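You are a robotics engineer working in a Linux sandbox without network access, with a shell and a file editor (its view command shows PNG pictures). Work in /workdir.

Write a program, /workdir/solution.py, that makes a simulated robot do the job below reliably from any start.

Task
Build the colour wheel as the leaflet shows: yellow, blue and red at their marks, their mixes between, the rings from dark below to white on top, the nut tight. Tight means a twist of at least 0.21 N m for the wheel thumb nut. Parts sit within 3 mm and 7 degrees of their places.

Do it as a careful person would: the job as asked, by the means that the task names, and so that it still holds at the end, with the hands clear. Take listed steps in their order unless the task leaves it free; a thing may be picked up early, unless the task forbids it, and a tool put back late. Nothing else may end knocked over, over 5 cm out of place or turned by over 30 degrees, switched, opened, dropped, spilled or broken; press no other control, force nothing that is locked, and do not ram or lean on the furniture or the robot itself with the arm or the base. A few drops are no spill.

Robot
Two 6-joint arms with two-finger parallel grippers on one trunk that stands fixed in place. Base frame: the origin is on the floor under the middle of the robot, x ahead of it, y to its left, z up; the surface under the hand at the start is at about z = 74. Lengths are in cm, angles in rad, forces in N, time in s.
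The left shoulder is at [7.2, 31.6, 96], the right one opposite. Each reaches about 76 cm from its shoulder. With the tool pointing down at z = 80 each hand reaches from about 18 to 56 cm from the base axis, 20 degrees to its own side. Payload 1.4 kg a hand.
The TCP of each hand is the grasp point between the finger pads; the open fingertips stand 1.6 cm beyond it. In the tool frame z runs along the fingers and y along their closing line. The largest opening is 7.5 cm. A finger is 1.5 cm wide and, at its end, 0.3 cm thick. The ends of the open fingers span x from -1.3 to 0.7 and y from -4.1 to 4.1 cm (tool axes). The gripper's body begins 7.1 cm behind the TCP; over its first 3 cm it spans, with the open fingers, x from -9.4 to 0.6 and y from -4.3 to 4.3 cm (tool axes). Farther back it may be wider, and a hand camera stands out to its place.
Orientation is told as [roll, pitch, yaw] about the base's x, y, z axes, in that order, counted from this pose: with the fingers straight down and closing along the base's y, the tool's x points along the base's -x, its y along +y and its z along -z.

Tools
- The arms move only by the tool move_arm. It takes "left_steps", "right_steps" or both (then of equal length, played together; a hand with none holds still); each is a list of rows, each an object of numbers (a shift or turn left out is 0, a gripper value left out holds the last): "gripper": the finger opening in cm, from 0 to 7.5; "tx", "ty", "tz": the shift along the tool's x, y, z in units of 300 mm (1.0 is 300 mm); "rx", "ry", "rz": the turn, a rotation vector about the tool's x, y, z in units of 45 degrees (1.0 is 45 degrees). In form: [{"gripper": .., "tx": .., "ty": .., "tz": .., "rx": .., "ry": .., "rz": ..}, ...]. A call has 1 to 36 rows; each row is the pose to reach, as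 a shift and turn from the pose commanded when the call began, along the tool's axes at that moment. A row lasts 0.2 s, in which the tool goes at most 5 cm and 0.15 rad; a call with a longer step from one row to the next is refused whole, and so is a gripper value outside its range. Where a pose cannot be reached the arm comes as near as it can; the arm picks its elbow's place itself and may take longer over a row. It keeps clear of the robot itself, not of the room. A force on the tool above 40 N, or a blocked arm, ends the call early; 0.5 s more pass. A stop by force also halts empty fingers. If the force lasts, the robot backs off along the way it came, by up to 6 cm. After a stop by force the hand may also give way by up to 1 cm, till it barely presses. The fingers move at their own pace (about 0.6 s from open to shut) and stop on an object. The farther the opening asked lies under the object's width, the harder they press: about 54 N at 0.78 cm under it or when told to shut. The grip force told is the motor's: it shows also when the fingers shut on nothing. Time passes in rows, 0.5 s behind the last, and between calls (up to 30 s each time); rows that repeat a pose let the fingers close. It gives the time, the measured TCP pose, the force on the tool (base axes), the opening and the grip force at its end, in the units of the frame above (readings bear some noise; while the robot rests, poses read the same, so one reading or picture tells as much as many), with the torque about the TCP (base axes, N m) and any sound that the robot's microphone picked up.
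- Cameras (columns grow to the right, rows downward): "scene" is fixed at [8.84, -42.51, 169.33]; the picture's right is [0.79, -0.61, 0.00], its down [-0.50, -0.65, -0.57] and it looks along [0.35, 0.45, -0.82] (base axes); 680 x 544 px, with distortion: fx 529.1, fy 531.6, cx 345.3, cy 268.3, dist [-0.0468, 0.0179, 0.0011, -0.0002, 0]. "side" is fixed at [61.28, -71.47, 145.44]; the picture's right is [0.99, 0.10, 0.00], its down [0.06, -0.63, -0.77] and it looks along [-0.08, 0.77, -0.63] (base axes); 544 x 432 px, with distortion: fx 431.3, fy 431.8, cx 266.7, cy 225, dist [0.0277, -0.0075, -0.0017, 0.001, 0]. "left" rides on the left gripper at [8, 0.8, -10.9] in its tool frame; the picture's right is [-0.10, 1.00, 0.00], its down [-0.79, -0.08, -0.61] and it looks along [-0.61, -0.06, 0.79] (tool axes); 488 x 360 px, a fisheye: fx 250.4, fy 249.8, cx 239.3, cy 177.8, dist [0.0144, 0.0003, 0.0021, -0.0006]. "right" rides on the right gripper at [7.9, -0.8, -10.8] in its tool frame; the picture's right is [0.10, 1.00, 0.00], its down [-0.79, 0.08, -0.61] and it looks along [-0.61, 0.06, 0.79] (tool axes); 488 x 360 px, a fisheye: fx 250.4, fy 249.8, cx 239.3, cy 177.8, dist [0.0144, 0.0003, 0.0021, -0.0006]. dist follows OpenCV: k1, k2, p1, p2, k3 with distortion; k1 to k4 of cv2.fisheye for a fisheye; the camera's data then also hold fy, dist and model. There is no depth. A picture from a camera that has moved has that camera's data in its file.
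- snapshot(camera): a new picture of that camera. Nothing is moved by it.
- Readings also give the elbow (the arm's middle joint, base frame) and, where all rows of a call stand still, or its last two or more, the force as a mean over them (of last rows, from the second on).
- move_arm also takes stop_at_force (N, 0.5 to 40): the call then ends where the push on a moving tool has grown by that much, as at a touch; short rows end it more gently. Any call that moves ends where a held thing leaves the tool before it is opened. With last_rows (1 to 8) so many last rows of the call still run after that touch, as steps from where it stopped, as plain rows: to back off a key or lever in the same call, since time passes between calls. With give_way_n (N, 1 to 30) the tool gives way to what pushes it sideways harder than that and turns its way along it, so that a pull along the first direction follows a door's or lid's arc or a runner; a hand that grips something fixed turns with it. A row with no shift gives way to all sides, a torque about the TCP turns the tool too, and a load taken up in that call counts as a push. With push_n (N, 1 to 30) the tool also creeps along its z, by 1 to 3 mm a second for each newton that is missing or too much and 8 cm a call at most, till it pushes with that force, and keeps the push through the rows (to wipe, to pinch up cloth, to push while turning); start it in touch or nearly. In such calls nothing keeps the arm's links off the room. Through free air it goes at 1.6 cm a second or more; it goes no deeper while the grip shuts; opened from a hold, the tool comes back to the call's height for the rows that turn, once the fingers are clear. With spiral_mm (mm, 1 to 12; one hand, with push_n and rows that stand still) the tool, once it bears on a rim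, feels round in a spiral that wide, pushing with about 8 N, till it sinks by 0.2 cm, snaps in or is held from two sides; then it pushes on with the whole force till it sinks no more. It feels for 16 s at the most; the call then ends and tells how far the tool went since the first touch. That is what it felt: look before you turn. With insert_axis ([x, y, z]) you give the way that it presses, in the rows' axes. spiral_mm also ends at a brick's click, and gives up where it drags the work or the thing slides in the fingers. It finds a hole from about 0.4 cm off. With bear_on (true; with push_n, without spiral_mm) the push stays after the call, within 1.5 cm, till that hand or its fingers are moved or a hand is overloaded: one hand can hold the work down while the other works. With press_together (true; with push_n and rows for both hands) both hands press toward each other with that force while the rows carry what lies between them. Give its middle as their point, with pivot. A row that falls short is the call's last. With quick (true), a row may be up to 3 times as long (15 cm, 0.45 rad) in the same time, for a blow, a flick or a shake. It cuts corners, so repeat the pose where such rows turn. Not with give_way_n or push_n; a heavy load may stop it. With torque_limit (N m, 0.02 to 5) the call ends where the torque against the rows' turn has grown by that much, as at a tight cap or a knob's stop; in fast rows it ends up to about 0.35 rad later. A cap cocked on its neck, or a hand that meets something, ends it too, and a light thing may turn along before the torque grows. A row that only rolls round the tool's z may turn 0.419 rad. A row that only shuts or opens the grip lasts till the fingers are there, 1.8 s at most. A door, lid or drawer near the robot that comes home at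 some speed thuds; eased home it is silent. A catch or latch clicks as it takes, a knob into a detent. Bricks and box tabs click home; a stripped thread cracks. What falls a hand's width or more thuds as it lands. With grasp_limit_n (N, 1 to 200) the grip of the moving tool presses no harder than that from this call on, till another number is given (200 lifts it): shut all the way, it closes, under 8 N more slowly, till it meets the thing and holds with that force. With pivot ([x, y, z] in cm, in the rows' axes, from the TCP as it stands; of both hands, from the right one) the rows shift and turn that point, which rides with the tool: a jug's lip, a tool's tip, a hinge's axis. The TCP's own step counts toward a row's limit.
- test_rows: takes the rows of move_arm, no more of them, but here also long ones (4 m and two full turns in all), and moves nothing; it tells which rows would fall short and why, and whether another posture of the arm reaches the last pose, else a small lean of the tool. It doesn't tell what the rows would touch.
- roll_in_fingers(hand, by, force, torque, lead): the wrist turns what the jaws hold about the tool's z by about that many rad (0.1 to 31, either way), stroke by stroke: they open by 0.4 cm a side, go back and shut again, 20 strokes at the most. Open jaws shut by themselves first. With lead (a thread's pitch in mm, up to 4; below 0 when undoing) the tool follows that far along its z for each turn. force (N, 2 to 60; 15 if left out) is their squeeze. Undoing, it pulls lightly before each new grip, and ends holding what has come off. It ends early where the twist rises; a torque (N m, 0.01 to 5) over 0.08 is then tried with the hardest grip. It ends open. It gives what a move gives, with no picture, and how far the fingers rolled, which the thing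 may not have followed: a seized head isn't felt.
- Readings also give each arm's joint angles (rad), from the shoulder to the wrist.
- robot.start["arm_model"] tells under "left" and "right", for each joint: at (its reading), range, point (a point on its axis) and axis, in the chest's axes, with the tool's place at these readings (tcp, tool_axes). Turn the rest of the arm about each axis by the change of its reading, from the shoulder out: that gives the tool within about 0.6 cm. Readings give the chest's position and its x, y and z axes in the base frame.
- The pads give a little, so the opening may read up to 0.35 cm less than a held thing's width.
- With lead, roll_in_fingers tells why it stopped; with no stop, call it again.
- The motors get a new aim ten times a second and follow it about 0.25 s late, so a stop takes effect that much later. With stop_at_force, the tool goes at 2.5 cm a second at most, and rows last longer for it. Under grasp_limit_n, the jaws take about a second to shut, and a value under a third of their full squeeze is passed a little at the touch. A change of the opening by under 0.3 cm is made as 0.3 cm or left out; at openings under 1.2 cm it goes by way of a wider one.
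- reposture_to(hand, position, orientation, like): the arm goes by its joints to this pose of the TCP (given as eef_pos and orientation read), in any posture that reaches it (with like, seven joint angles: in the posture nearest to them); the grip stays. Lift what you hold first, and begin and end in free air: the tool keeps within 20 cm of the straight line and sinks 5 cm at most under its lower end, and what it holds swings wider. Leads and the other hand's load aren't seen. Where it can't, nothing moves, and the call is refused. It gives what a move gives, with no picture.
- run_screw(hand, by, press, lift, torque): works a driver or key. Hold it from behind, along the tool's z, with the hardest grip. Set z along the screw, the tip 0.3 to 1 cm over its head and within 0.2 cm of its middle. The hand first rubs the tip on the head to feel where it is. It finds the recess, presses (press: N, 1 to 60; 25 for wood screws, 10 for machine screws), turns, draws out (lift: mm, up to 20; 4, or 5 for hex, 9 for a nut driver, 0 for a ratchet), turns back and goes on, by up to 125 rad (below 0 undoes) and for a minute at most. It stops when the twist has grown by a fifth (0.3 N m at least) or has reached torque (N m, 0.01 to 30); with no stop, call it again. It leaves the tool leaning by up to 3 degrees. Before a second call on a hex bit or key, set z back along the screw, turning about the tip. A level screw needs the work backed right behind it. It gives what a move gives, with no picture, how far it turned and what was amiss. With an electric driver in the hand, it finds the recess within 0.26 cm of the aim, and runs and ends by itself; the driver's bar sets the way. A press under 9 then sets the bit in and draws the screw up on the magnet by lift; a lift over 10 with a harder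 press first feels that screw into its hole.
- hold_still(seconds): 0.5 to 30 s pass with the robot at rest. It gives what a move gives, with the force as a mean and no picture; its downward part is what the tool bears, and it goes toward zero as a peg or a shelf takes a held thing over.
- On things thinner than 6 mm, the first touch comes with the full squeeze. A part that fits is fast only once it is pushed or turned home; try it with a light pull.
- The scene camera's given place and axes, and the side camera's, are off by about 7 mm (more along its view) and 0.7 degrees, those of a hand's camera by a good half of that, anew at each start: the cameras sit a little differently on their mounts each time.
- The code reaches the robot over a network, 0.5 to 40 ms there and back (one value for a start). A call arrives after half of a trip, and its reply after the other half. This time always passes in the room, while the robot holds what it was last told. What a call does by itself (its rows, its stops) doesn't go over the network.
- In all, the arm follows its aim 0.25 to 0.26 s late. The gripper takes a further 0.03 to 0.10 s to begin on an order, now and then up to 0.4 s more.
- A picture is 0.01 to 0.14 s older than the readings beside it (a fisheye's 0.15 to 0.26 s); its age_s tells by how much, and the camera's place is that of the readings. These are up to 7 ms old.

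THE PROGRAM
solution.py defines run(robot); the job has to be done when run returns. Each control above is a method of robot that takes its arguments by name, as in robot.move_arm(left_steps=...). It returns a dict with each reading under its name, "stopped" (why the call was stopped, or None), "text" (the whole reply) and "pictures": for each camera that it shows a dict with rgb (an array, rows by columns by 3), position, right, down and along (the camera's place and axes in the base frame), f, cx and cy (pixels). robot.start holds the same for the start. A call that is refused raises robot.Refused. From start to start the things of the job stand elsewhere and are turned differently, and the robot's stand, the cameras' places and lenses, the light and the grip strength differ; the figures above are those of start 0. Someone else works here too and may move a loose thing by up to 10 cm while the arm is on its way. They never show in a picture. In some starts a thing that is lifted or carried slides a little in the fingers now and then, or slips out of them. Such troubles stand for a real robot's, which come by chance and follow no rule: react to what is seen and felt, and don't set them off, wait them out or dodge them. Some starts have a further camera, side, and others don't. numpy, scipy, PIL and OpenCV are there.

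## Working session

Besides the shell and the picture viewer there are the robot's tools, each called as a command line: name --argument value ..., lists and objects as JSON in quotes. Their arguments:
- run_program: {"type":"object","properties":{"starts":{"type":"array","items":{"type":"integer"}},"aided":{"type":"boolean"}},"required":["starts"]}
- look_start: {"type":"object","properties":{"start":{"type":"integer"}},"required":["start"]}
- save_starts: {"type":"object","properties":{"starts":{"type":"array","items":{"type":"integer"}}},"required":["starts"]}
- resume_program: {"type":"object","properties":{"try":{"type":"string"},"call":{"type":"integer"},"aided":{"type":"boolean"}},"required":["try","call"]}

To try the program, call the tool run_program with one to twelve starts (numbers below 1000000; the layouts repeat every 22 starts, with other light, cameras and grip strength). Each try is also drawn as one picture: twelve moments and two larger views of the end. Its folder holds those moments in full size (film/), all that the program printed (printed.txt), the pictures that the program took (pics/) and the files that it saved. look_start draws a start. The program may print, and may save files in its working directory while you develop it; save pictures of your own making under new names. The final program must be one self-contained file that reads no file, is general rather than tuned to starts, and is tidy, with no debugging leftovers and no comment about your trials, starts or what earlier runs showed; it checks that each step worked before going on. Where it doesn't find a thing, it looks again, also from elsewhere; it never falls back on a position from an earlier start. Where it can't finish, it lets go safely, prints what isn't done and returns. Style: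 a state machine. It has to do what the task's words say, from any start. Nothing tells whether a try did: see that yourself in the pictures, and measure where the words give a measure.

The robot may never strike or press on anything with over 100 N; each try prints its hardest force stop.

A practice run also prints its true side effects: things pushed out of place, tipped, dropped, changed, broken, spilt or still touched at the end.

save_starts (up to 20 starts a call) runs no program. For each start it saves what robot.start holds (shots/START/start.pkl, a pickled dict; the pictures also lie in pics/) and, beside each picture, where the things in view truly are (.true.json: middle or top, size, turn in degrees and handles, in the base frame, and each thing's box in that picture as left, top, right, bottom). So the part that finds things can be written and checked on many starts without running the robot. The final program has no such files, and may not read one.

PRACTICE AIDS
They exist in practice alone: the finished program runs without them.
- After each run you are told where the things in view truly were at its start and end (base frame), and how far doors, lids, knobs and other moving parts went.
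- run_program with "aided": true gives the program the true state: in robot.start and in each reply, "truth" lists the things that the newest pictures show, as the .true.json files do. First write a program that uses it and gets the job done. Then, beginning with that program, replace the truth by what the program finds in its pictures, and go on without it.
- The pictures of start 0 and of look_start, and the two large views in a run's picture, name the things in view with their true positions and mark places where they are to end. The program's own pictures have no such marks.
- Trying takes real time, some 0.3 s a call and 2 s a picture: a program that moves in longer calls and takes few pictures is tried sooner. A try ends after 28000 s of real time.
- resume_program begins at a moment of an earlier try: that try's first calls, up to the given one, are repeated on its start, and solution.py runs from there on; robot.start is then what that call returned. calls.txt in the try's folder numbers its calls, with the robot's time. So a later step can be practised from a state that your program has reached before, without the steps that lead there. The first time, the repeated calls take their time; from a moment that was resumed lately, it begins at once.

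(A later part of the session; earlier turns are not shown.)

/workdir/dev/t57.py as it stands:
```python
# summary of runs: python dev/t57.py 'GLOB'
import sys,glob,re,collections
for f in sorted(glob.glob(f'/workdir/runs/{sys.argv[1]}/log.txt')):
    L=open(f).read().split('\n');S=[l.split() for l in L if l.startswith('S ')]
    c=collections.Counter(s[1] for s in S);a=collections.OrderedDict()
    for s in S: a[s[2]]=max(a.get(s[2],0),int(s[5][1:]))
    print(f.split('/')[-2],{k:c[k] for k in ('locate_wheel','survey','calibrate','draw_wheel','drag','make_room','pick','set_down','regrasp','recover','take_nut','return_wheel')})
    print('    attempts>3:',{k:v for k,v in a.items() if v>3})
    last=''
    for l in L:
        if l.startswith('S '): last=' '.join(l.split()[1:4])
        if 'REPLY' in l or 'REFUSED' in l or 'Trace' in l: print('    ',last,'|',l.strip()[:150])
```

```bash
cd /workdir && ls runs/030_start10 runs/030_start10/film; python dev/t57.py 'runs/030_*'
```

```text
runs/030_start10:
calls.txt
film
film.png
log.txt
pics
printed.txt
rec.pkl
solution.py

runs/030_start10/film:
00_0s.png
01_51s.png
02_124s.png
03_191s.png
04_294s.png
05_473s.png
06_736s.png
07_914s.png
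08_1134s.png
09_1397s.png
10_1820s.png
11_2179s.png
```

```bash
cd /workdir && cat dev/t57.py; python dev/t57.py '030_*'; cat runs/030_start10/printed.txt
```

```text
# summary of runs: python dev/t57.py 'GLOB'
import sys,glob,re,collections
for f in sorted(glob.glob(f'/workdir/runs/{sys.argv[1]}/log.txt')):
    L=open(f).read().split('\n');S=[l.split() for l in L if l.startswith('S ')]
    c=collections.Counter(s[1] for s in S);a=collections.OrderedDict()
    for s in S: a[s[2]]=max(a.get(s[2],0),int(s[5][1:]))
    print(f.split('/')[-2],{k:c[k] for k in ('locate_wheel','survey','calibrate','draw_wheel','drag','make_room','pick','set_down','regrasp','recover','take_nut','return_wheel')})
    print('    attempts>3:',{k:v for k,v in a.items() if v>3})
    last=''
    for l in L:
        if l.startswith('S '): last=' '.join(l.split()[1:4])
        if 'REPLY' in l or 'REFUSED' in l or 'Trace' in l: print('    ',last,'|',l.strip()[:150])
030_start10 {'locate_wheel': 1, 'survey': 3, 'calibrate': 2, 'draw_wheel': 1, 'drag': 2, 'make_room': 0, 'pick': 30, 'set_down': 6, 'regrasp': 0, 'recover': 2, 'take_nut': 1, 'return_wheel': 1}
    attempts>3: {'red': 4, 'blue': 4, 'yellow': 8}
     fit_block blue c111 | REPLY move_arm stopped in row 8 (left hand): the held thing left the tool; the commanded pose is now the measured one []
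030_start15 {'locate_wheel': 1, 'survey': 5, 'calibrate': 2, 'draw_wheel': 1, 'drag': 1, 'make_room': 0, 'pick': 26, 'set_down': 6, 'regrasp': 1, 'recover': 7, 'take_nut': 7, 'return_wheel': 1}
    attempts>3: {'vermilion': 5, 'sand': 7, 'nut': 6}
     fit_ring sand c515 | REPLY move_arm stopped in row 11 (left hand): the held thing left the tool; the commanded pose is now the measured one []
030_start16 {'locate_wheel': 1, 'survey': 2, 'calibrate': 2, 'draw_wheel': 1, 'drag': 1, 'make_room': 0, 'pick': 25, 'set_down': 7, 'regrasp': 0, 'recover': 1, 'take_nut': 1, 'return_wheel': 1}
    attempts>3: {}
030_start7 {'locate_wheel': 1, 'survey': 2, 'calibrate': 2, 'draw_wheel': 1, 'drag': 3, 'make_room': 0, 'pick': 22, 'set_down': 4, 'regrasp': 0, 'recover': 1, 'take_nut': 1, 'return_wheel': 1}
    attempts>3: {}
030_start8 {'locate_wheel': 1, 'survey': 3, 'calibrate': 2, 'draw_wheel': 1, 'drag': 1, 'make_room': 0, 'pick': 27, 'set_down': 6, 'regrasp': 0, 'recover': 3, 'take_nut': 1, 'return_wheel': 1}
    attempts>3: {'red': 6, 'green': 7}
     fit_block red c79 | REPLY move_arm stopped in row 9 (right hand): the held thing left the tool; the commanded pose is now the measured one []
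     pick green c279 | REPLY move_arm None ["right hand out of reach, approached as far as the arm can: row 36 (row 36: the arm would meet the robot's body; short by 0.4 cm 
030_start9 {'locate_wheel': 1, 'survey': 2, 'calibrate': 2, 'draw_wheel': 1, 'drag': 2, 'make_room': 0, 'pick': 27, 'set_down': 9, 'regrasp': 1, 'recover': 1, 'take_nut': 1, 'return_wheel': 1}
    attempts>3: {'magenta': 5}
```

View /workdir/runs/030_start10/film.png

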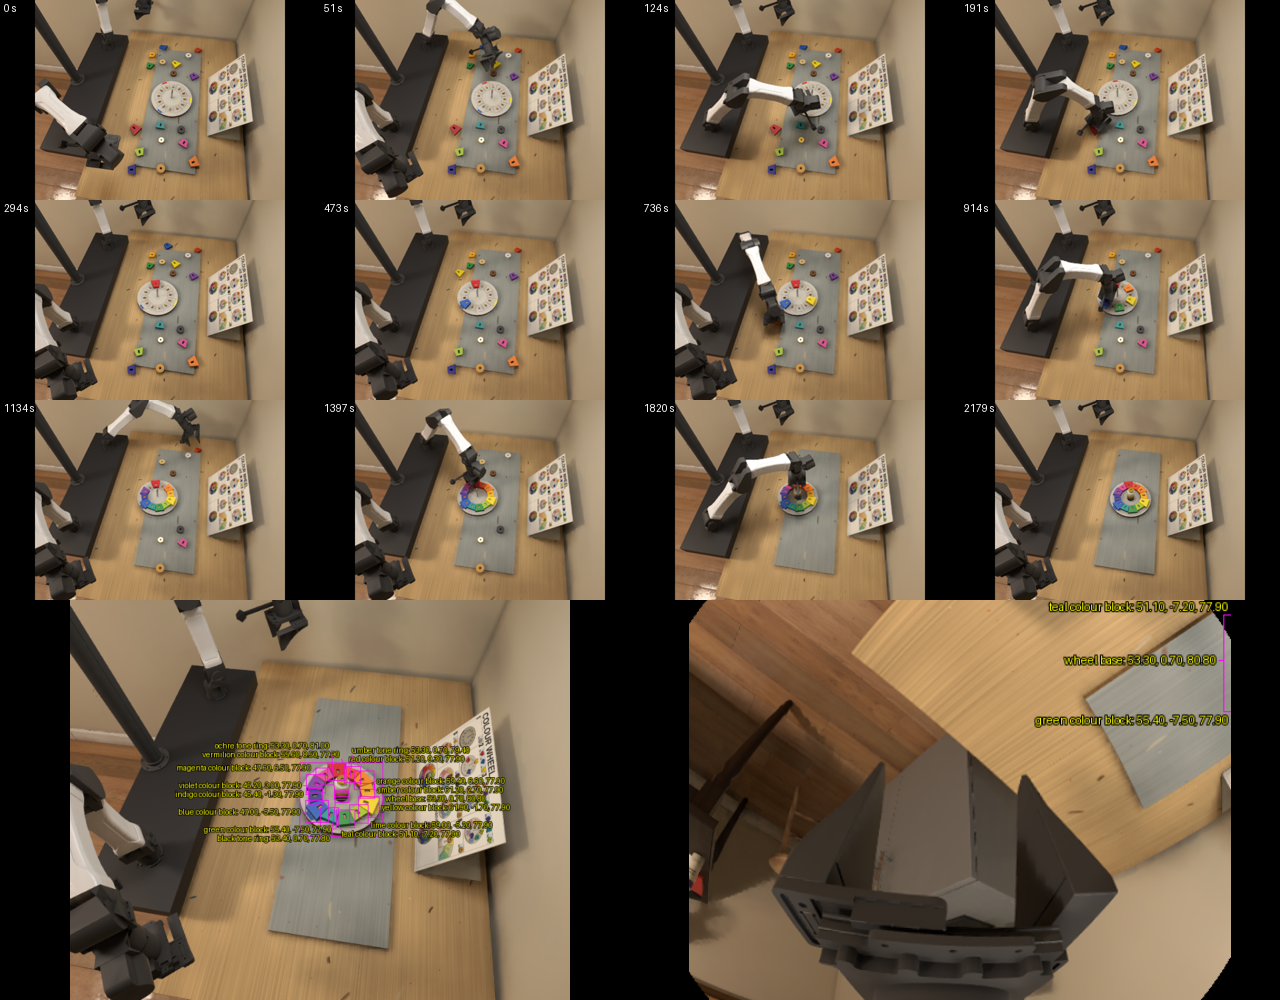

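```bash
cd /workdir && cat > dev/ends.py <<'E'
# end frames of runs, cropped about the wheel: python dev/ends.py 'GLOB'
import sys,glob,cv2,numpy as np
tiles=[]
for d in sorted(glob.glob(f'/workdir/runs/{sys.argv[1]}')):
    im=cv2.imread(sorted(glob.glob(d+'/film/*.png'))[-1])
    hsv=cv2.cvtColor(im,cv2.COLOR_BGR2HSV).astype(int)
    m=((hsv[...,0]>45)&(hsv[...,0]<165)&(hsv[...,1]>110)&(hsv[...,2]>50)).astype(np.float32)
    m=cv2.GaussianBlur(m,(0,0),22);y,x=np.unravel_index(m.argmax(),m.shape)
    r=85;p=cv2.copyMakeBorder(im,r,r,r,r,cv2.BORDER_CONSTANT)[y:y+2*r,x:x+2*r]
    p=cv2.resize(p,(480,480),interpolation=cv2.INTER_CUBIC);cv2.putText(p,d.split('/')[-1],(5,20),0,0.6,(255,255,255),2);tiles.append(p)
while len(tiles)%3: tiles.append(tiles[0]*0)
cv2.imwrite('/workdir/v/ends.png',np.vstack([np.hstack(tiles[i:i+3]) for i in range(0,len(tiles),3)]))
E
python dev/ends.py '030_*'; grep -n "S take_nut\|S run_nut\|S recover\|S fit_nut\|S return" runs/030_start15/log.txt
```

```text
831:S recover sand c516 t1366 a2 
938:S fit_nut nut c579 t1517 a1 
957:S take_nut nut c590 t1549 a0 
968:S take_nut nut c598 t1576 a1 
973:S run_nut nut c602 t1589 a1 
1060:S recover nut c688 t1764 a1 
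1069:S take_nut nut c693 t1774 a2 
1074:S run_nut nut c697 t1788 a2 
1173:S recover nut c795 t1983 a2 
1182:S take_nut nut c800 t1994 a3 
1187:S run_nut nut c804 t2007 a3 
1226:S recover nut c842 t2082 a3 
1235:S take_nut nut c847 t2093 a4 
1240:S run_nut nut c851 t2106 a4 
1267:S recover nut c877 t2159 a4 
1276:S take_nut nut c882 t2170 a5 
1281:S run_nut nut c886 t2183 a5 
1296:S recover nut c900 t2210 a5 
1306:S take_nut nut c906 t2221 a6 
1311:S run_nut nut c910 t2235 a6 
1322:S recover nut c919 t2248 a6 
1327:S return_wheel None c922 t2254 a1 
```

View /workdir/v/ends.png

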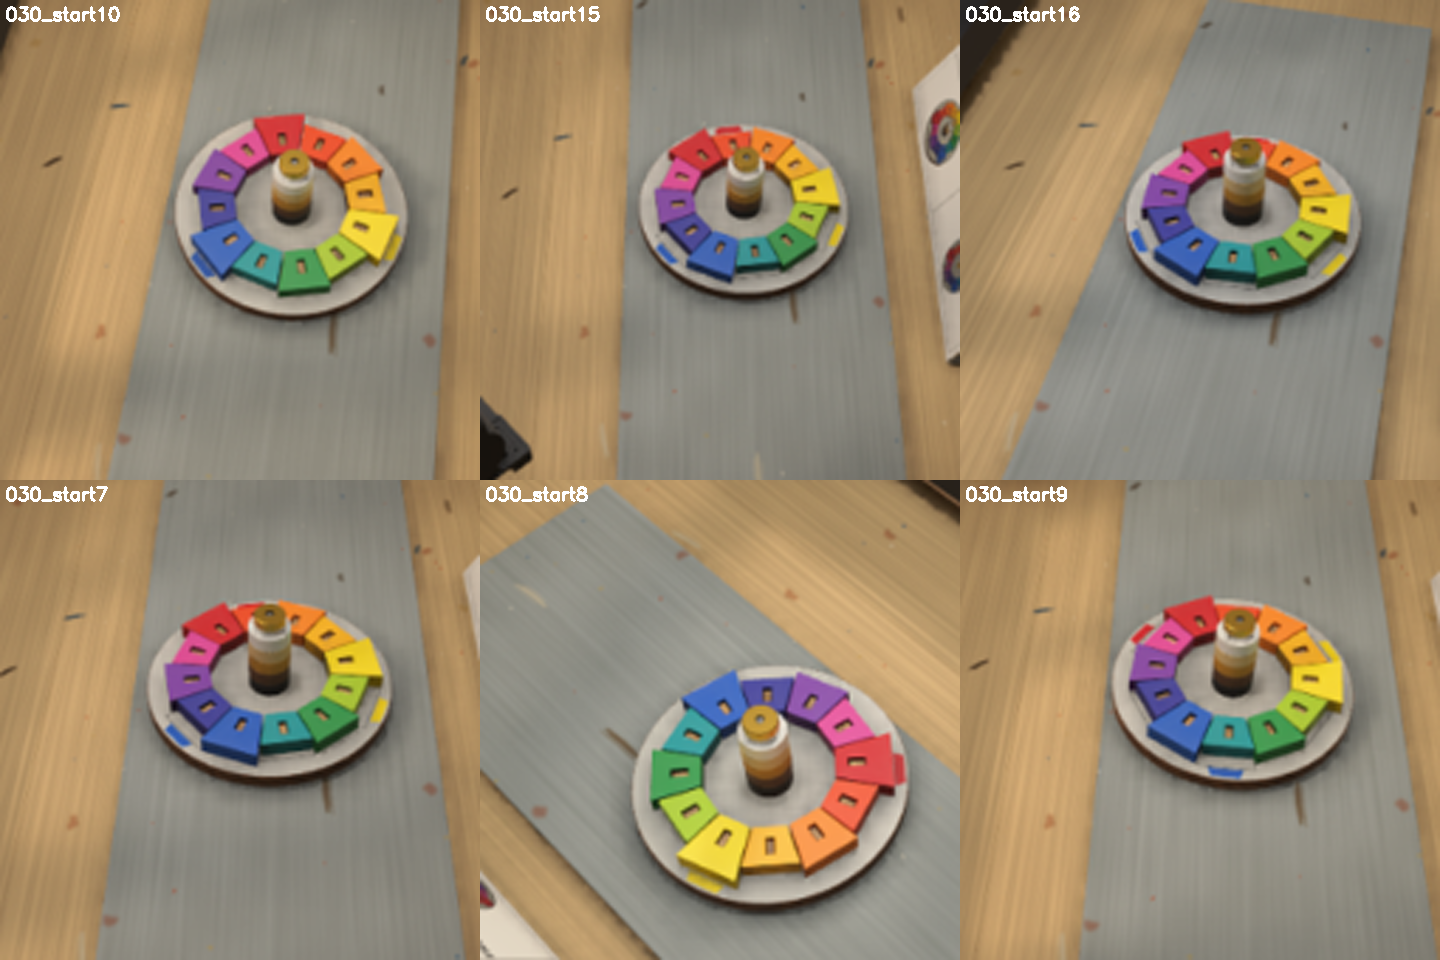

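```bash
cd /workdir && python dev/ends.py '02[12]_*' && for s in 7 9 15 16 8 10; do echo == $s; awk '/S draw_wheel/,/S inspect/' runs/030_start$s/log.txt | head -30; done
```

```text
== 7
S draw_wheel red c59 t140 a2 
  c61 r n31 at [53.75  2.44 88.  ] miss [-0.04  0.04 -0.04 -0.06  0.07  0.08] op7.50 tw0.00
   #22 wheel 0.91/302 [-0.07 -0.01  0.12  0.05 -0.07  0.23] 
  c63 r n11 at [53.76  2.58 81.18] miss [0.03 0.2  0.02 0.06 0.04 0.13] op7.50 tw0.02
  c64 grip (0,) op0.97 51.2
  c65 r n15 at [45.93  1.79 81.19] miss [ 1.85 -0.59  0.03  1.65 -2.57 -4.64] F [-6.  0.  3.] op0.97 tw-0.12
  c66 r n7 at [43.45  2.16 81.07] miss [ 1.22 -0.81 -0.09  0.7  -1.11 -2.34] F [-6.  0.  3.] op0.99 tw-0.10
  c67 r n3 at [43.61  1.89 81.  ] miss [ 0.15 -0.27 -0.07 -0.11 -0.15 -0.43] op0.97 tw0.03
  c68 grip (7.5,) op7.50 0.1
  c69 r n12 at [43.2   2.01 88.71] miss [-0.02 -0.07 -0.16 -0.18  0.11  0.16] op7.50 tw-0.05
   #23 wheel 0.68/221 [ 0.41  0.11  0.12  0.16 -0.26 13.49] 
S choose red c70 t175 a2 
S inspect red c70 t175 a3 
== 9
S draw_wheel red c59 t132 a2 
  c60 l n23 at [54.23 11.99 87.98] miss [-0.12  0.03 -0.05 -0.08 -0.01 -0.07] op7.51 tw-0.04
   #22 wheel 0.92/288 [-0.04  0.11  0.11  0.06 -0.02  0.03] 
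  c62 l n11 at [54.03 11.99 81.09] miss [-0.28 -0.08 -0.06  0.15  0.13 -0.24] op7.51 tw-0.02
  c63 grip (0,) op0.96 56.0
  c64 l n15 at [45.04 12.97 80.9 ] miss [ 1.02  0.9  -0.25 -0.61 -1.86  4.24] F [-6.  0.  3.] op0.96 tw0.12
  c65 l n6 at [43.65 12.37 80.92] miss [ 0.66  1.21 -0.23 -0.16 -0.79  3.1 ] F [-6.  0.  3.] op0.96 tw0.17
  c66 l n3 at [43.79 12.56 80.94] miss [ 0.14  0.19  0.03  0.11 -0.19  0.37] op0.96 tw0.07
  c67 grip (7.5,) op7.51 0.1
  c68 l n12 at [43.3  12.33 88.9 ] miss [-0.2  -0.04  0.03 -0.07  0.03 -0.26] op7.51 tw0.06
   #23 wheel 0.66/208 [  0.64  -0.19   0.06  -0.04  -0.07 -10.69] 
S choose red c69 t165 a2 
S inspect red c69 t165 a3 
== 15
S draw_wheel red c58 t136 a2 
  c59 r n29 at [53.85 -4.03 88.09] miss [ 0.    0.1   0.05  0.17 -0.15 -0.27] op7.51 tw0.03
   #22 wheel 0.86/279 [-0.14 -0.03  0.04  0.01  0.02  0.  ] 
  c61 r n11 at [53.66 -4.   81.17] miss [-0.04  0.16  0.1   0.08  0.08 -0.22] op7.51 tw0.02
  c62 grip (0,) op0.96 49.9
  c63 r n13 at [46.93 -4.81 81.16] miss [ 1.95 -0.65  0.09  1.47 -3.41 -4.96] F [-6.  0.  3.] op0.96 tw-0.15
  c64 r n8 at [44.38 -4.32 81.16] miss [ 1.37 -0.81  0.09  0.87 -1.85 -3.03] F [-6.  0.  3.] op0.99 tw-0.17
  c65 r n3 at [44.49 -4.64 81.16] miss [ 0.1  -0.31 -0.01 -0.24 -0.15 -0.39] op0.99 tw-0.03
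  c66 grip (7.5,) op7.51 0.1
  c67 r n12 at [44.24 -4.8  88.64] miss [-0.35 -0.04 -0.46 -0.16  0.62  0.33] op7.51 tw-0.01
   #23 wheel 0.66/214 [ 0.5   0.16  0.04  0.13 -0.12 13.83] 
S choose red c68 t170 a2 
S inspect red c68 t170 a3 
== 16
S draw_wheel red c59 t138 a2 
  c60 r n29 at [55.05 -3.4  88.23] miss [ 0.13 -0.04  0.19  0.21 -0.62  0.01] op7.51 tw0.06
   #22 wheel 0.86/286 [-0.09 -0.05  0.08 -0.05 -0.1   0.25] 
  c62 r n11 at [54.89 -3.49 81.34] miss [ 0.08 -0.08  0.22  0.29 -0.18 -0.37] op7.51 tw0.00
  c63 grip (0,) op0.96 54.9
  c64 r n16 at [46.15 -4.17 81.37] miss [ 1.91 -0.76  0.26  1.64 -3.3  -5.25] F [-6.  0.  3.] op0.96 tw-0.11
  c65 r n8 at [43.89 -3.6  81.35] miss [ 1.55 -0.95  0.23  0.82 -1.95 -3.21] F [-6.  0.  3.] op0.96 tw-0.15
  c66 r n3 at [44.05 -3.73 81.39] miss [ 0.16 -0.13  0.04 -0.05 -0.24 -0.31] op0.96 tw-0.08
  c67 grip (7.5,) op7.45 0.0
  c68 r n12 at [43.61 -3.72 88.76] miss [-0.12 -0.05 -0.44 -0.22  0.29 -0.03] op7.45 tw-0.06
   #23 wheel 0.66/217 [ 0.3   0.14  0.02  0.19 -0.14  9.64] 
S choose red c69 t173 a2 
S inspect red c69 t173 a3 
== 8
S draw_wheel red c60 t140 a2 
  c61 l n25 at [53.85  5.82 88.08] miss [-0.02 -0.06  0.04 -0.11  0.04  0.05] op7.50 tw-0.03
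   #22 wheel 0.87/275 [-0.1   0.02  0.08 -0.07  0.07 -0.19] 
  c63 l n11 at [53.8   5.91 81.14] miss [ 0.02  0.01  0.02 -0.05 -0.03  0.18] op7.50 tw-0.05
  c64 grip (0,) op0.97 54.1
  c65 l n14 at [46.3   6.66 81.  ] miss [ 1.64  0.76 -0.12 -1.36 -2.89  4.71] F [-6.  0.  3.] op0.97 tw0.12
  c66 l n7 at [44.15  6.15 81.  ] miss [ 1.13  1.01 -0.12 -0.58 -1.69  3.3 ] F [-6.  0.  3.] op0.97 tw0.15
  c67 l n3 at [44.23  6.31 80.93] miss [ 0.08  0.16 -0.07  0.09 -0.    0.35] op0.97 tw0.08
  c68 grip (7.5,) op7.48 0.0
  c69 l n12 at [44.04  6.15 88.67] miss [-0.09 -0.06 -0.22  0.09  0.38 -0.17] op7.48 tw0.03
   #23 wheel 0.86/280 [ 0.65 -0.18  0.08 -0.26 -0.07 15.43] 
S choose red c70 t174 a2 
S inspect red c70 t174 a3 
== 10
S draw_wheel red c59 t143 a2 
  c61 r n31 at [53.68  1.82 87.86] miss [-0.3   0.24 -0.18  0.12  0.39  0.11] op7.51 tw0.03
   #22 wheel 0.90/300 [-0.08  0.05 -0.04 -0.06 -0.09  0.16] 
  c63 r n11 at [53.7   1.67 80.88] miss [-0.2   0.04 -0.11  0.02  0.68 -0.11] op7.51 tw0.00
  c64 grip (0,) op0.96 57.0
  c65 r n13 at [47.13  0.94 80.88] miss [ 2.06 -0.68 -0.11  1.99 -2.68 -5.38] F [-6.  0.  3.] op0.96 tw-0.18
  c66 r n8 at [44.36  1.45 80.9 ] miss [ 1.28 -0.85 -0.09  0.74 -1.29 -3.08] F [-6.  0.  3.] op0.99 tw-0.13
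  c67 r n3 at [44.54  1.08 80.82] miss [ 0.18 -0.37 -0.08 -0.28 -0.06 -0.35] op0.99 tw-0.05
  c68 grip (7.5,) op7.51 0.1
  c69 r n12 at [44.48  1.11 88.46] miss [ 0.09  0.01 -0.28 -0.29  0.24  0.1 ] op7.51 tw0.00
   #23 wheel 0.87/293 [  0.57   0.16   0.14   0.15  -0.29 -13.95] 
S choose red c70 t178 a2 
S inspect red c70 t178 a3 
```

View /workdir/v/ends.png

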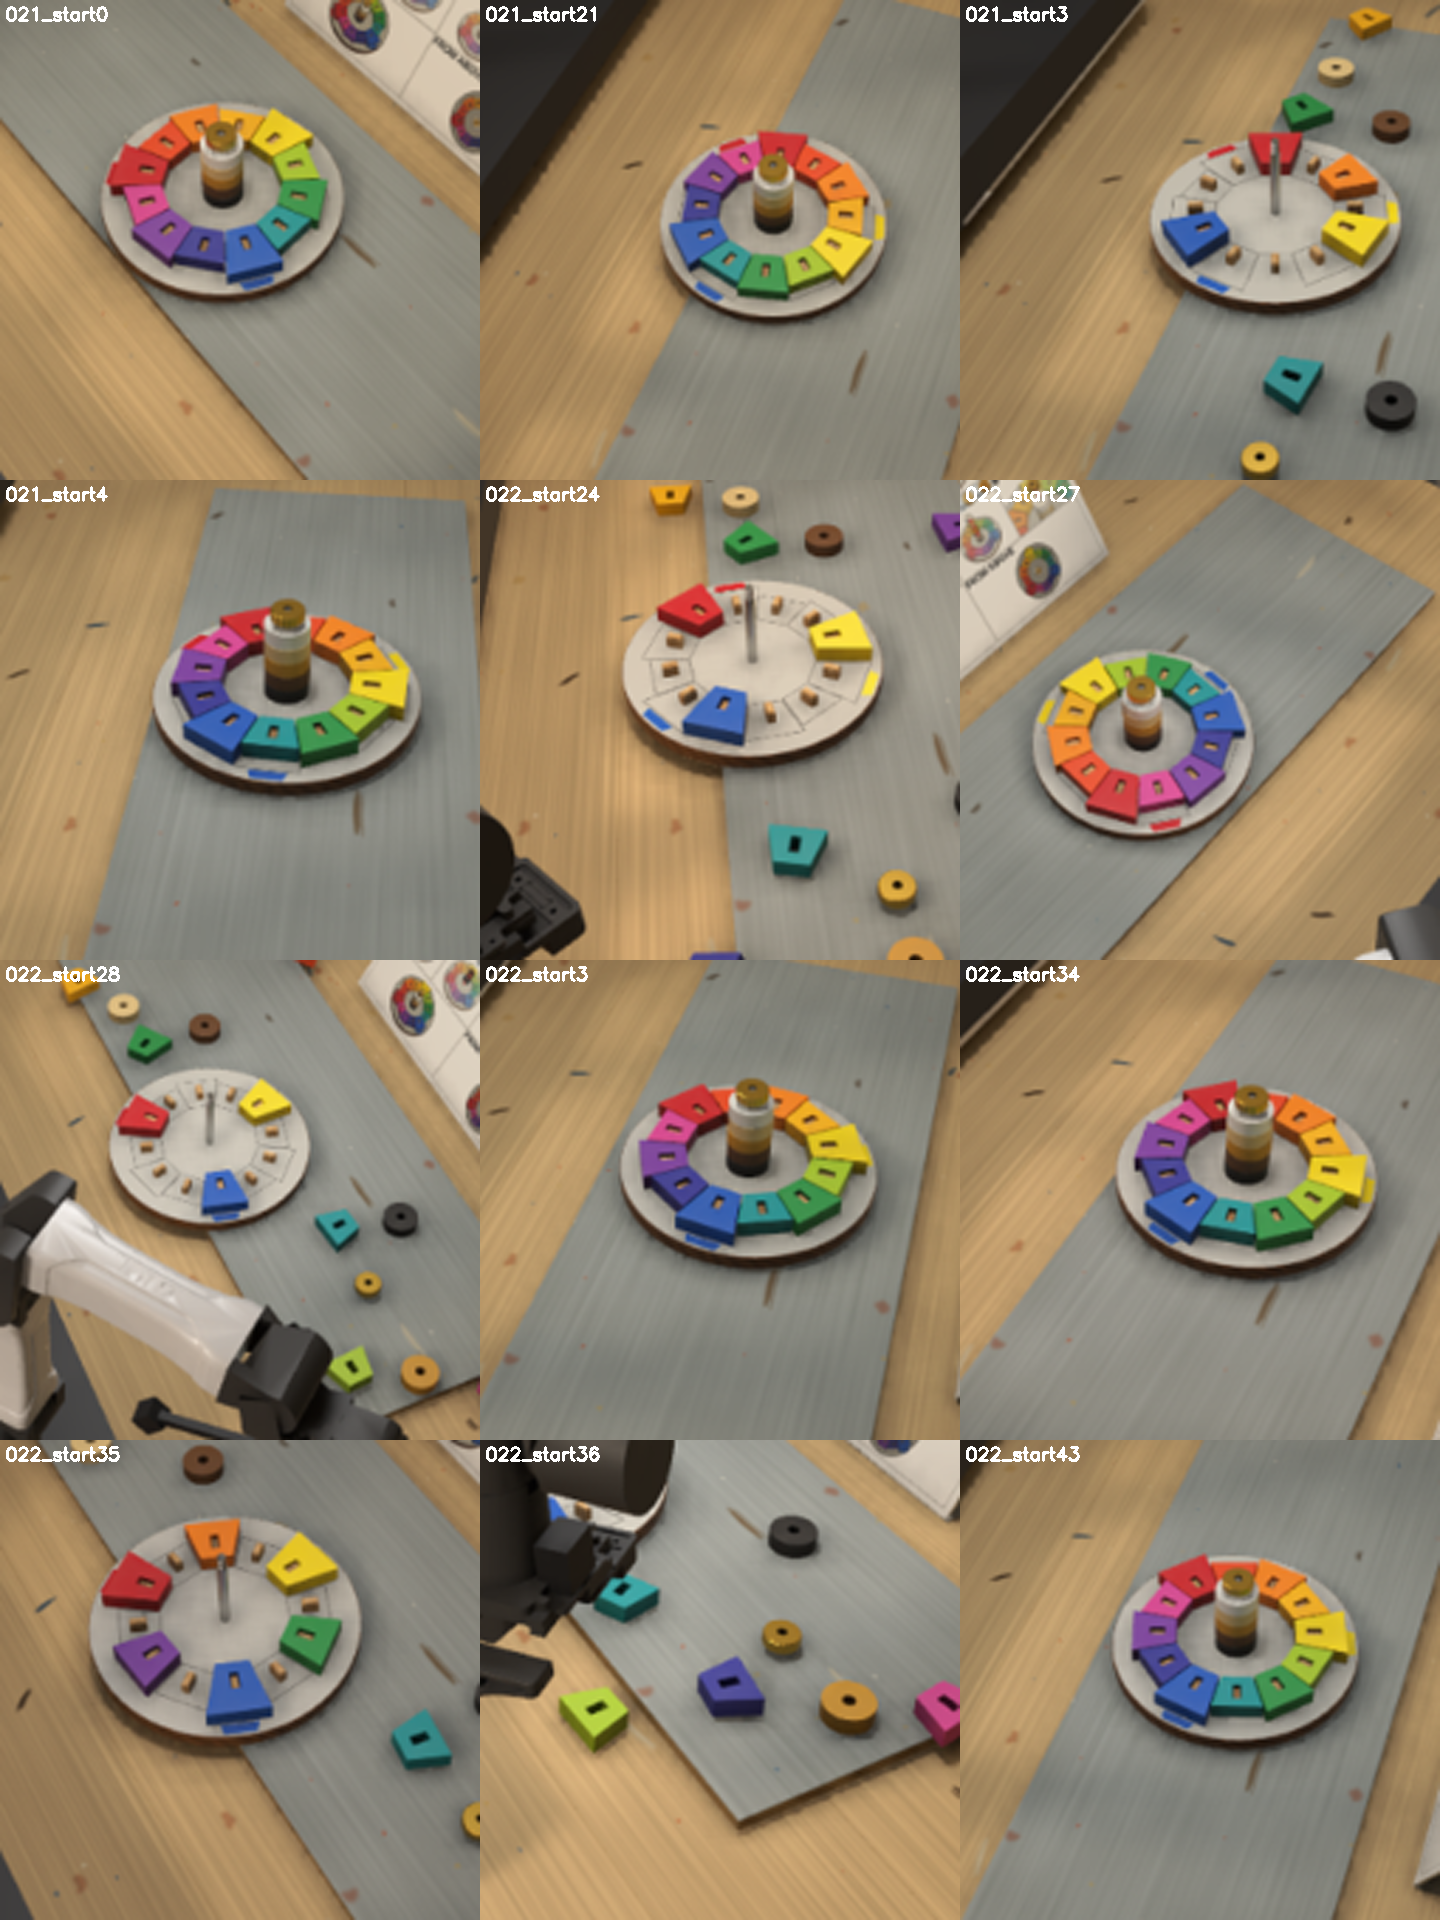

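```bash
cd /workdir && cat dev/show.py; sed -n 938,1075p runs/030_start15/log.txt | cut -c1-150
```

```text
# show.py run cols scale idx...   (idx: fit record numbers, or pN for a plain picture by call number)
exec(open('/workdir/dev/base.py').read())
D=pickle.load(open(f'/workdir/runs/{sys.argv[1]}/rec.pkl','rb'));ims=[];sc=float(sys.argv[3]);WS=wheel_shape()
def pic(i):
    p=dict(D['pics'][i][2]);p['rgb']=cv2.imdecode(np.frombuffer(p['rgb'],np.uint8),1);return View(p)
for a in sys.argv[4:]:
    if a[0]=='p':
        i=min(range(len(D['pics'])),key=lambda i:abs(D['pics'][i][0]-int(a[1:])));ims.append(label(cv2.resize(pic(i).rgb,None,fx=sc,fy=sc,interpolation=cv2.INTER_CUBIC),a));continue
    z=a[0]=='z';r=D['rec'][int(a.lstrip('z'))];v=pic(r['pic']);v.T=r['cam'];v.blind=np.unpackbits(r['blind'])[:v.blind.size].reshape(v.blind.shape).astype(np.float32)
    sh=sum((Part(n).body.moved(Part(n).seat) for n in r['fitted']),WS) if r['name']=='wheel' else Part(r['name']).shape
    im=draw(v,[(sh,r['T'])],sc*(2.5 if z else 1),dim=False)
    if z: im=crop(im,v.project(r['T'][:3,3]),sc*2.5,int(180*sc))
    ims.append(label(im,f"#{a} {r['name']} {r['sup']:.2f}"))
mont(ims,int(sys.argv[2]))
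S fit_nut nut c579 t1517 a1 
  c580 r n22 at [46.03 -5.94 89.63] miss [ 0.44 -1.13 -1.88 -1.32  1.54 -0.28] op3.04 tw-0.03
  c581 r n11 at [46.02 -5.94 87.9 ] miss [ 0.43 -1.13 -1.11 -1.2   0.87 -0.69] op3.02 tw0.03
   #237 nut 0.88/29 [-0.01 -0.    0.01  0.04 -0.12  0.  ] 
   #238 wheel 0.66/404 [-0.19 -0.03  0.03  0.13 -0.11  0.11] 
   MISS [-0.7  -1.05 -0.46  0.31  1.51 -0.82]
  c583 r n12 at [45.59 -4.85 88.82] miss [ 0.64 -1.11 -1.33 -1.1   0.55 -0.69] op3.02 tw0.04
   #239 nut 0.84/28 [-0.01 -0.    0.01  0.04  0.01  0.  ] 
   #240 wheel 0.66/390 [ 0.07  0.08 -0.03  0.27 -0.18  0.07] 
   MISS [ 0.06 -0.15  0.53 -0.28 -0.08 -0.08]
  c585 r n12 at [45.45 -4.8  88.07] miss [ 0.67 -1.07 -1.16 -1.03  0.21 -0.53] op3.02 tw0.05
  c586 r n24 at [45.22 -4.32 87.61] miss [ 0.3  -0.19 -0.28  0.38  0.51  0.36] F [-0. -0. -3.] op3.02 tw0.10
   OVER [  -0.03   -0.34   -0.69    0.5     0.59 -119.65]
  c587 r n1 at [45.27 -4.39 87.6 ] miss [ 0.05 -0.08 -0.01 -0.    0.01 -0.13] op3.02 tw0.04
  c588 grip (4.52,) op4.55 0.2
  c589 r n6 at [45.46 -5.05 88.74] miss [ 0.21 -0.34 -0.92 -0.29  0.43 -0.4 ] op4.52 tw0.00
S check nut c589 t1549 a0 
   #241 nut 0.75/33 [-0.04 -0.03  0.15  0.25  1.37 -0.33] 
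   #242 wheel 0.62/384 [ 0.16 -0.3   0.07 -0.14  0.06 -0.65] 
S take_nut nut c590 t1549 a0 
  c592 r n32 at [47.29 -5.5  91.54] miss [ 1.59 -0.68 -0.23  0.97 -1.86 -0.59] op4.52 tw-0.01
   #243 nut 0.86/44 [ 0.05  0.05 -0.06 -2.9  -0.91 -0.57] 
  c594 r n11 at [46.43 -5.85 88.69] miss [ 0.71 -1.14  0.78 -0.56 -0.39 -0.98] op4.55 tw0.04
  c595 r n11 at [45.68 -5.25 86.44] miss [ 0.56 -1.15 -0.87 -1.08  0.27 -0.45] op4.55 tw0.02
  c596 r n7 at [45.83 -5.56 89.63] miss [ 0.15 -0.31 -0.81 -0.41  0.36 -0.31] op4.52 tw0.00
S choose nut c596 t1570 a0 
S inspect nut c596 t1570 a1 
  c597 r n19 at [45.47 -6.44 97.18] miss [ 0.82 -1.18 -1.59 -1.07  0.9  -0.96] op7.51 tw0.00
   #244 nut 0.85/45 [-0.09 -0.06  0.03 -1.35  3.07 -1.13] 
   #245 wheel 0.63/381 [ 0.05 -0.06 -0.03 -0.22 -0.06  0.2 ] 
S take_nut nut c598 t1576 a1 
  c599 r n15 at [46.23 -5.71 90.94] miss [ 0.57 -0.88 -0.79 -0.41  0.14 -0.32] op4.70 tw-0.01
   #246 nut 0.84/46 [-0.11  0.35  0.14 -2.63 -0.41 -0.73] 
  c601 r n11 at [46.27 -5.48 87.28] miss [ 0.73 -1.07 -0.8  -0.44 -0.15 -0.62] op4.70 tw-0.02
  c602 r n12 at [45.68 -4.88 87.92] miss [ 0.74 -1.07 -0.76 -0.96 -0.02 -0.65] op4.70 tw0.01
S run_nut nut c602 t1589 a1 
  c603 r n3 at [46.37 -5.87 87.12] miss [ 0.82 -1.4  -0.95 -0.7   0.62 -0.96] op4.70 tw-0.02
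  c604 grip (0,) op3.02 49.9
  c605 r n3 at [45.17 -5.66 87.18] miss [-0.31 -1.19 -0.89 -0.84  2.21 -0.07] F [-0. -0. -1.] op3.02 tw0.04
  c606 r n3 at [44.81 -5.55 87.16] miss [-0.61 -1.11 -0.92 -1.05  2.95  0.53] F [-0. -0. -1.] op3.02 tw0.10
  c607 r n3 at [44.47 -5.27 87.12] miss [-0.91 -0.88 -0.95 -0.63  3.52  0.48] F [-0. -0. -1.] op3.02 tw0.07
  c608 r n3 at [44.32 -5.   87.15] miss [-1.03 -0.65 -0.92  0.09  3.83  0.75] F [-0. -0. -1.] op3.02 tw0.07
  c609 r n3 at [44.26 -4.66 87.12] miss [-1.07 -0.38 -0.95  0.7   4.3   1.13] F [-0. -0. -1.] op3.02 tw0.09
  c610 r n3 at [44.27 -4.27 87.06] miss [-1.07 -0.06 -1.01  1.39  4.35  0.86] F [-0. -0. -1.] op3.02 tw0.04
  c611 r n3 at [44.46 -3.99 87.08] miss [-0.9   0.18 -0.99  1.93  3.75  0.65] F [-0. -0. -1.] op3.02 tw0.03
  c612 r n1 at [44.48 -4.   87.15] miss [ 0.03 -0.01  0.07  0.26  0.02 -0.09] op3.02 tw0.03
  c613 grip (4.7,) op4.70 0.1
   #247 nut 0.76/40 [ 0.13 -0.29 -0.14  1.    1.51 -0.03] 
  c615 r n24 at [46.47 -5.94 87.19] miss [ 0.79 -1.18 -0.74 -0.29  0.13 -0.59] op4.70 tw-0.02
  c616 grip (0,) op3.02 49.6
  c617 r n3 at [45.13 -5.85 87.15] miss [-0.48 -1.09 -0.78 -0.75  2.36  0.28] F [-0. -0. -1.] op3.02 tw0.11
  c618 r n3 at [44.83 -5.74 87.19] miss [-0.73 -1.02 -0.74 -1.13  3.15  0.57] F [-0. -0. -1.] op3.02 tw0.11
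  c619 r n3 at [44.54 -5.57 87.18] miss [-0.97 -0.88 -0.76 -0.53  3.61  0.72] F [-0. -0. -1.] op3.02 tw0.09
  c620 r n3 at [44.32 -5.19 87.18] miss [-1.16 -0.57 -0.75  0.09  3.93  0.74] F [-0. -0. -1.] op3.02 tw0.07
  c621 r n3 at [44.26 -4.74 87.21] miss [-1.21 -0.17 -0.72  0.99  4.02  1.02] F [-0. -0. -1.] op3.02 tw0.08
  c622 r n3 at [44.27 -4.28 87.18] miss [-1.2   0.22 -0.75  1.62  3.96  1.38] F [-0. -0. -1.] op2.99 tw0.12
  c623 r n3 at [44.42 -3.98 87.22] miss [-1.07  0.48 -0.71  2.28  3.4   1.17] F [-0. -0. -1.] op2.99 tw0.04
  c624 r n1 at [44.35 -3.96 87.11] miss [-0.07  0.02 -0.11  0.    0.34 -0.12] op2.99 tw-0.05
  c625 grip (4.7,) op4.70 0.1
   #248 nut 0.72/41 [ 0.13 -0.04 -0.06  0.81  1.35 -0.03] 
  c627 r n24 at [46.55 -5.83 87.18] miss [ 0.74 -1.03 -0.68  0.05  0.51 -0.87] op4.70 tw-0.01
  c628 grip (0,) op3.02 50.4
  c629 r n3 at [45.33 -5.78 87.2 ] miss [-0.42 -0.98 -0.66 -0.95  2.43  0.5 ] F [-0. -0. -1.] op3.02 tw0.10
  c630 r n3 at [44.95 -5.68 87.15] miss [-0.74 -0.91 -0.71 -0.91  3.04  0.61] F [-0. -0. -1.] op3.02 tw0.10
  c631 r n3 at [44.68 -5.49 87.17] miss [-0.95 -0.77 -0.7  -0.51  3.49  0.6 ] F [-0. -0. -1.] op3.02 tw0.08
  c632 r n3 at [44.38 -5.18 87.1 ] miss [-1.23 -0.51 -0.76  0.05  4.16  0.94] F [-0. -0. -1.] op3.02 tw0.10
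  c633 r n3 at [44.39 -4.77 87.14] miss [-1.2  -0.17 -0.73  1.1   4.37  1.02] F [-0. -0. -1.] op3.02 tw0.07
  c634 r n3 at [44.4  -4.34 87.15] miss [-1.2   0.2  -0.72  2.04  3.99  1.17] F [-0. -0. -1.] op3.02 tw0.06
  c635 r n3 at [44.55 -4.07 87.17] miss [-1.06  0.43 -0.7   2.35  3.79  1.26] F [-0. -0. -1.] op3.02 tw0.08
  c636 r n1 at [44.53 -4.03 87.17] miss [-0.03  0.04  0.    0.14  0.09  0.02] op3.02 tw0.01
  c637 grip (4.7,) op4.73 0.0
   #249 nut 0.74/38 [ 0.04 -0.02 -0.12  0.55  0.83 -0.03] 
  c639 r n24 at [46.51 -5.99 86.98] miss [ 0.67 -1.17 -0.77 -0.3   0.33 -0.8 ] op4.73 tw-0.03
  c640 grip (0,) op3.07 49.7
  c641 r n3 at [45.24 -5.88 86.97] miss [-0.54 -1.07 -0.78 -0.79  2.78  0.6 ] F [-0. -0. -1.] op3.07 tw0.08
  c642 r n3 at [44.94 -5.8  87.03] miss [-0.78 -1.01 -0.72 -0.73  3.28  0.54] F [-0. -0. -1.] op3.07 tw0.11
  c643 r n3 at [44.58 -5.53 87.01] miss [-1.09 -0.79 -0.74 -0.36  3.93  0.5 ] F [-0. -0. -1.] op3.07 tw0.08
  c644 r n3 at [44.33 -5.16 87.02] miss [-1.31 -0.47 -0.73  0.42  4.47  1.15] F [-0. -0. -1.] op3.07 tw0.08
  c645 r n3 at [44.27 -4.79 87.01] miss [-1.35 -0.16 -0.74  1.2   4.53  1.1 ] F [-0. -0. -1.] op3.07 tw0.08
  c646 r n3 at [44.33 -4.33 87.07] miss [-1.3   0.23 -0.68  2.04  4.27  1.34] F [-0. -0. -1.] op3.07 tw0.05
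  c647 r n3 at [44.42 -4.05 87.06] miss [-1.23  0.48 -0.69  2.31  4.18  1.37] F [-0. -0. -1.] op3.04 tw0.08
  c648 r n1 at [44.42 -3.96 87.02] miss [-0.    0.09 -0.04  0.21  0.12 -0.11] op3.04 tw-0.02
  c649 grip (4.7,) op4.73 0.0
   #250 nut 0.72/36 [ 0.04 -0.02 -0.06  0.35  0.59 -0.02] 
  c651 r n24 at [46.59 -6.07 86.94] miss [ 0.7  -1.23 -0.75 -0.35  0.35 -1.09] op4.76 tw-0.03
  c652 grip (0,) op3.02 50.5
  c653 r n3 at [45.22 -5.89 86.97] miss [-0.61 -1.06 -0.72 -0.73  2.7   0.59] F [-0. -0. -1.] op3.02 tw0.11
  c654 r n3 at [44.84 -5.81 86.99] miss [-0.92 -1.01 -0.7  -1.04  3.46  0.37] F [-0. -0. -1.] op3.02 tw0.09
  c655 r n3 at [44.5  -5.62 86.92] miss [-1.21 -0.85 -0.77 -0.59  4.17  0.87] F [-0. -0. -1.] op2.99 tw0.12
  c656 r n3 at [44.28 -5.2  86.99] miss [-1.41 -0.5  -0.7   0.32  4.53  0.89] F [-0. -0. -1.] op2.99 tw0.07
  c657 r n3 at [44.18 -4.81 86.96] miss [-1.49 -0.17 -0.73  1.07  4.95  1.15] F [-0. -0. -1.] op2.99 tw0.07
  c658 r n3 at [44.3  -4.26 87.03] miss [-1.38  0.32 -0.66  2.29  4.37  1.2 ] F [-0. -0. -1.] op2.99 tw0.08
  c659 r n3 at [44.41 -4.   86.99] miss [-1.28  0.53 -0.7   2.47  4.2   1.21] F [-0. -0. -1.] op2.99 tw0.09
  c660 r n1 at [44.4  -3.93 86.96] miss [-0.01  0.07 -0.04  0.17  0.14  0.13] op2.99 tw-0.05
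  c661 grip (4.7,) op4.70 0.0
   #251 nut 0.72/38 [ 0.08 -0.02  0.02  0.7   1.   -0.03] 
  c663 r n24 at [46.62 -5.96 87.03] miss [ 0.66 -1.1  -0.68  0.01  0.5  -0.53] op4.70 tw-0.03
  c664 grip (0,) op3.04 50.3
  c665 r n3 at [45.32 -5.96 86.97] miss [-0.58 -1.11 -0.74 -0.92  2.88  0.3 ] F [-0. -0. -1.] op3.04 tw0.11
  c666 r n3 at [44.97 -5.79 86.99] miss [-0.87 -0.96 -0.72 -0.81  3.42  0.66] F [-0. -0. -1.] op3.04 tw0.07
  c667 r n3 at [44.66 -5.66 86.97] miss [-1.13 -0.88 -0.74 -0.51  4.13  0.84] F [-0. -0. -1.] op3.04 tw0.09
  c668 r n3 at [44.31 -5.23 86.98] miss [-1.45 -0.5  -0.73 -0.1   4.43  1.09] F [-0. -0. -1.] op3.02 tw0.10
  c669 r n3 at [44.27 -4.86 86.96] miss [-1.48 -0.2  -0.75  0.86  4.73  1.28] F [-0. -0. -1.] op3.02 tw0.09
  c670 r n3 at [44.37 -4.36 86.92] miss [-1.38  0.24 -0.79  1.8   4.38  1.31] F [-0. -0. -1.] op3.02 tw0.08
  c671 r n3 at [44.49 -4.03 87.  ] miss [-1.28  0.53 -0.72  2.52  4.03  1.62] F [-0. -0. -1.] op3.02 tw0.09
  c672 r n1 at [44.41 -3.99 86.99] miss [-0.08  0.04 -0.01  0.06  0.36 -0.11] op3.02 tw0.00
  c673 grip (4.7,) op4.70 0.1
   #252 nut 0.73/38 [ 0.01 -0.03 -0.09  0.59  0.39 -0.03] 
  c675 r n24 at [46.62 -6.02 86.92] miss [ 0.66 -1.12 -0.7  -0.27  0.67 -0.44] op4.70 tw-0.02
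  c676 grip (0,) op3.07 50.4
  c677 r n3 at [45.28 -5.93 86.84] miss [-0.63 -1.04 -0.78 -0.67  2.79  0.37] F [-0. -0. -1.] op3.07 tw0.09
  c678 r n3 at [44.98 -5.87 86.89] miss [-0.87 -1.01 -0.73 -0.79  3.5   0.59] F [-0. -0. -1.] op3.07 tw0.09
  c679 r n3 at [44.69 -5.62 86.87] miss [-1.11 -0.8  -0.75 -0.29  3.9   0.6 ] F [-0. -0. -1.] op3.07 tw0.08
  c680 r n3 at [44.44 -5.23 86.96] miss [-1.33 -0.47 -0.66  0.44  4.29  1.06] F [-0. -0. -1.] op3.04 tw0.11
  c681 r n3 at [44.29 -4.83 86.92] miss [-1.46 -0.13 -0.7   0.96  4.68  1.57] F [-0. -0. -1.] op3.04 tw0.07
  c682 r n3 at [44.34 -4.39 86.82] miss [-1.42  0.24 -0.8   1.6   4.66  1.5 ] F [-0. -0. -1.] op3.02 tw0.09
  c683 r n3 at [44.49 -4.1  86.9 ] miss [-1.28  0.49 -0.72  2.08  4.    1.55] F [-0. -0. -1.] op3.02 tw0.08
  c684 r n1 at [44.45 -4.05 86.79] miss [-0.04  0.05 -0.11  0.09  0.29 -0.04] op3.02 tw0.02
  c685 grip (4.7,) op4.70 0.1
   #253 nut 0.72/37 [ 0.05 -0.03 -0.02  0.25  0.54 -0.02] 
  c687 r n24 at [48.29 -2.61 87.88] miss [ 2.27  2.31  0.27  7.91 -2.93  0.37] op4.70 tw-0.22
  c688 grip (0,) op0.00 37.4
S recover nut c688 t1764 a1 
  c689 r n1 at [47.89 -5.27 87.41] miss [ 0.18 -0.55 -0.21 -0.32  0.29 -0.66] op0.00 tw-0.02
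  c690 grip (1.5,) op1.48 0.0
  c691 r n7 at [48.78 -5.65 90.59] miss [ 0.16 -0.38 -0.93 -0.43  0.77 -0.52] op1.51 tw0.03
S choose nut c691 t1770 a1 
S inspect nut c691 t1770 a2 
  c692 r n15 at [45.6  -6.39 96.93] miss [ 0.67 -0.99 -1.54 -0.83  0.89 -0.36] op7.45 tw0.02
   #254 nut 0.89/44 [-0.33  0.37  0.2  -2.79  2.72 -0.97] 
   #255 wheel 0.61/383 [ 0.08  0.31  0.07 -0.13  0.03  0.63] 
S take_nut nut c693 t1774 a2 
  c694 r n15 at [46.27 -5.65 90.8 ] miss [ 0.59 -1.1  -0.8  -0.5   0.46 -0.42] op4.67 tw-0.02
   #256 nut 0.82/39 [-0.02  0.02 -0.16 -2.84 -0.22 -1.  ] 
  c696 r n11 at [46.37 -5.64 87.15] miss [ 0.71 -1.19 -0.49 -0.4   0.17 -0.78] op4.67 tw0.02
  c697 r n12 at [45.82 -4.91 87.08] miss [ 0.76 -1.06 -1.05 -0.6   0.23 -0.73] op4.67 tw0.00
S run_nut nut c697 t1788 a2 
  c698 r n3 at [46.42 -5.94 86.48] miss [ 0.75 -1.42 -1.15 -0.93  0.77 -0.88] op4.67 tw-0.02
```

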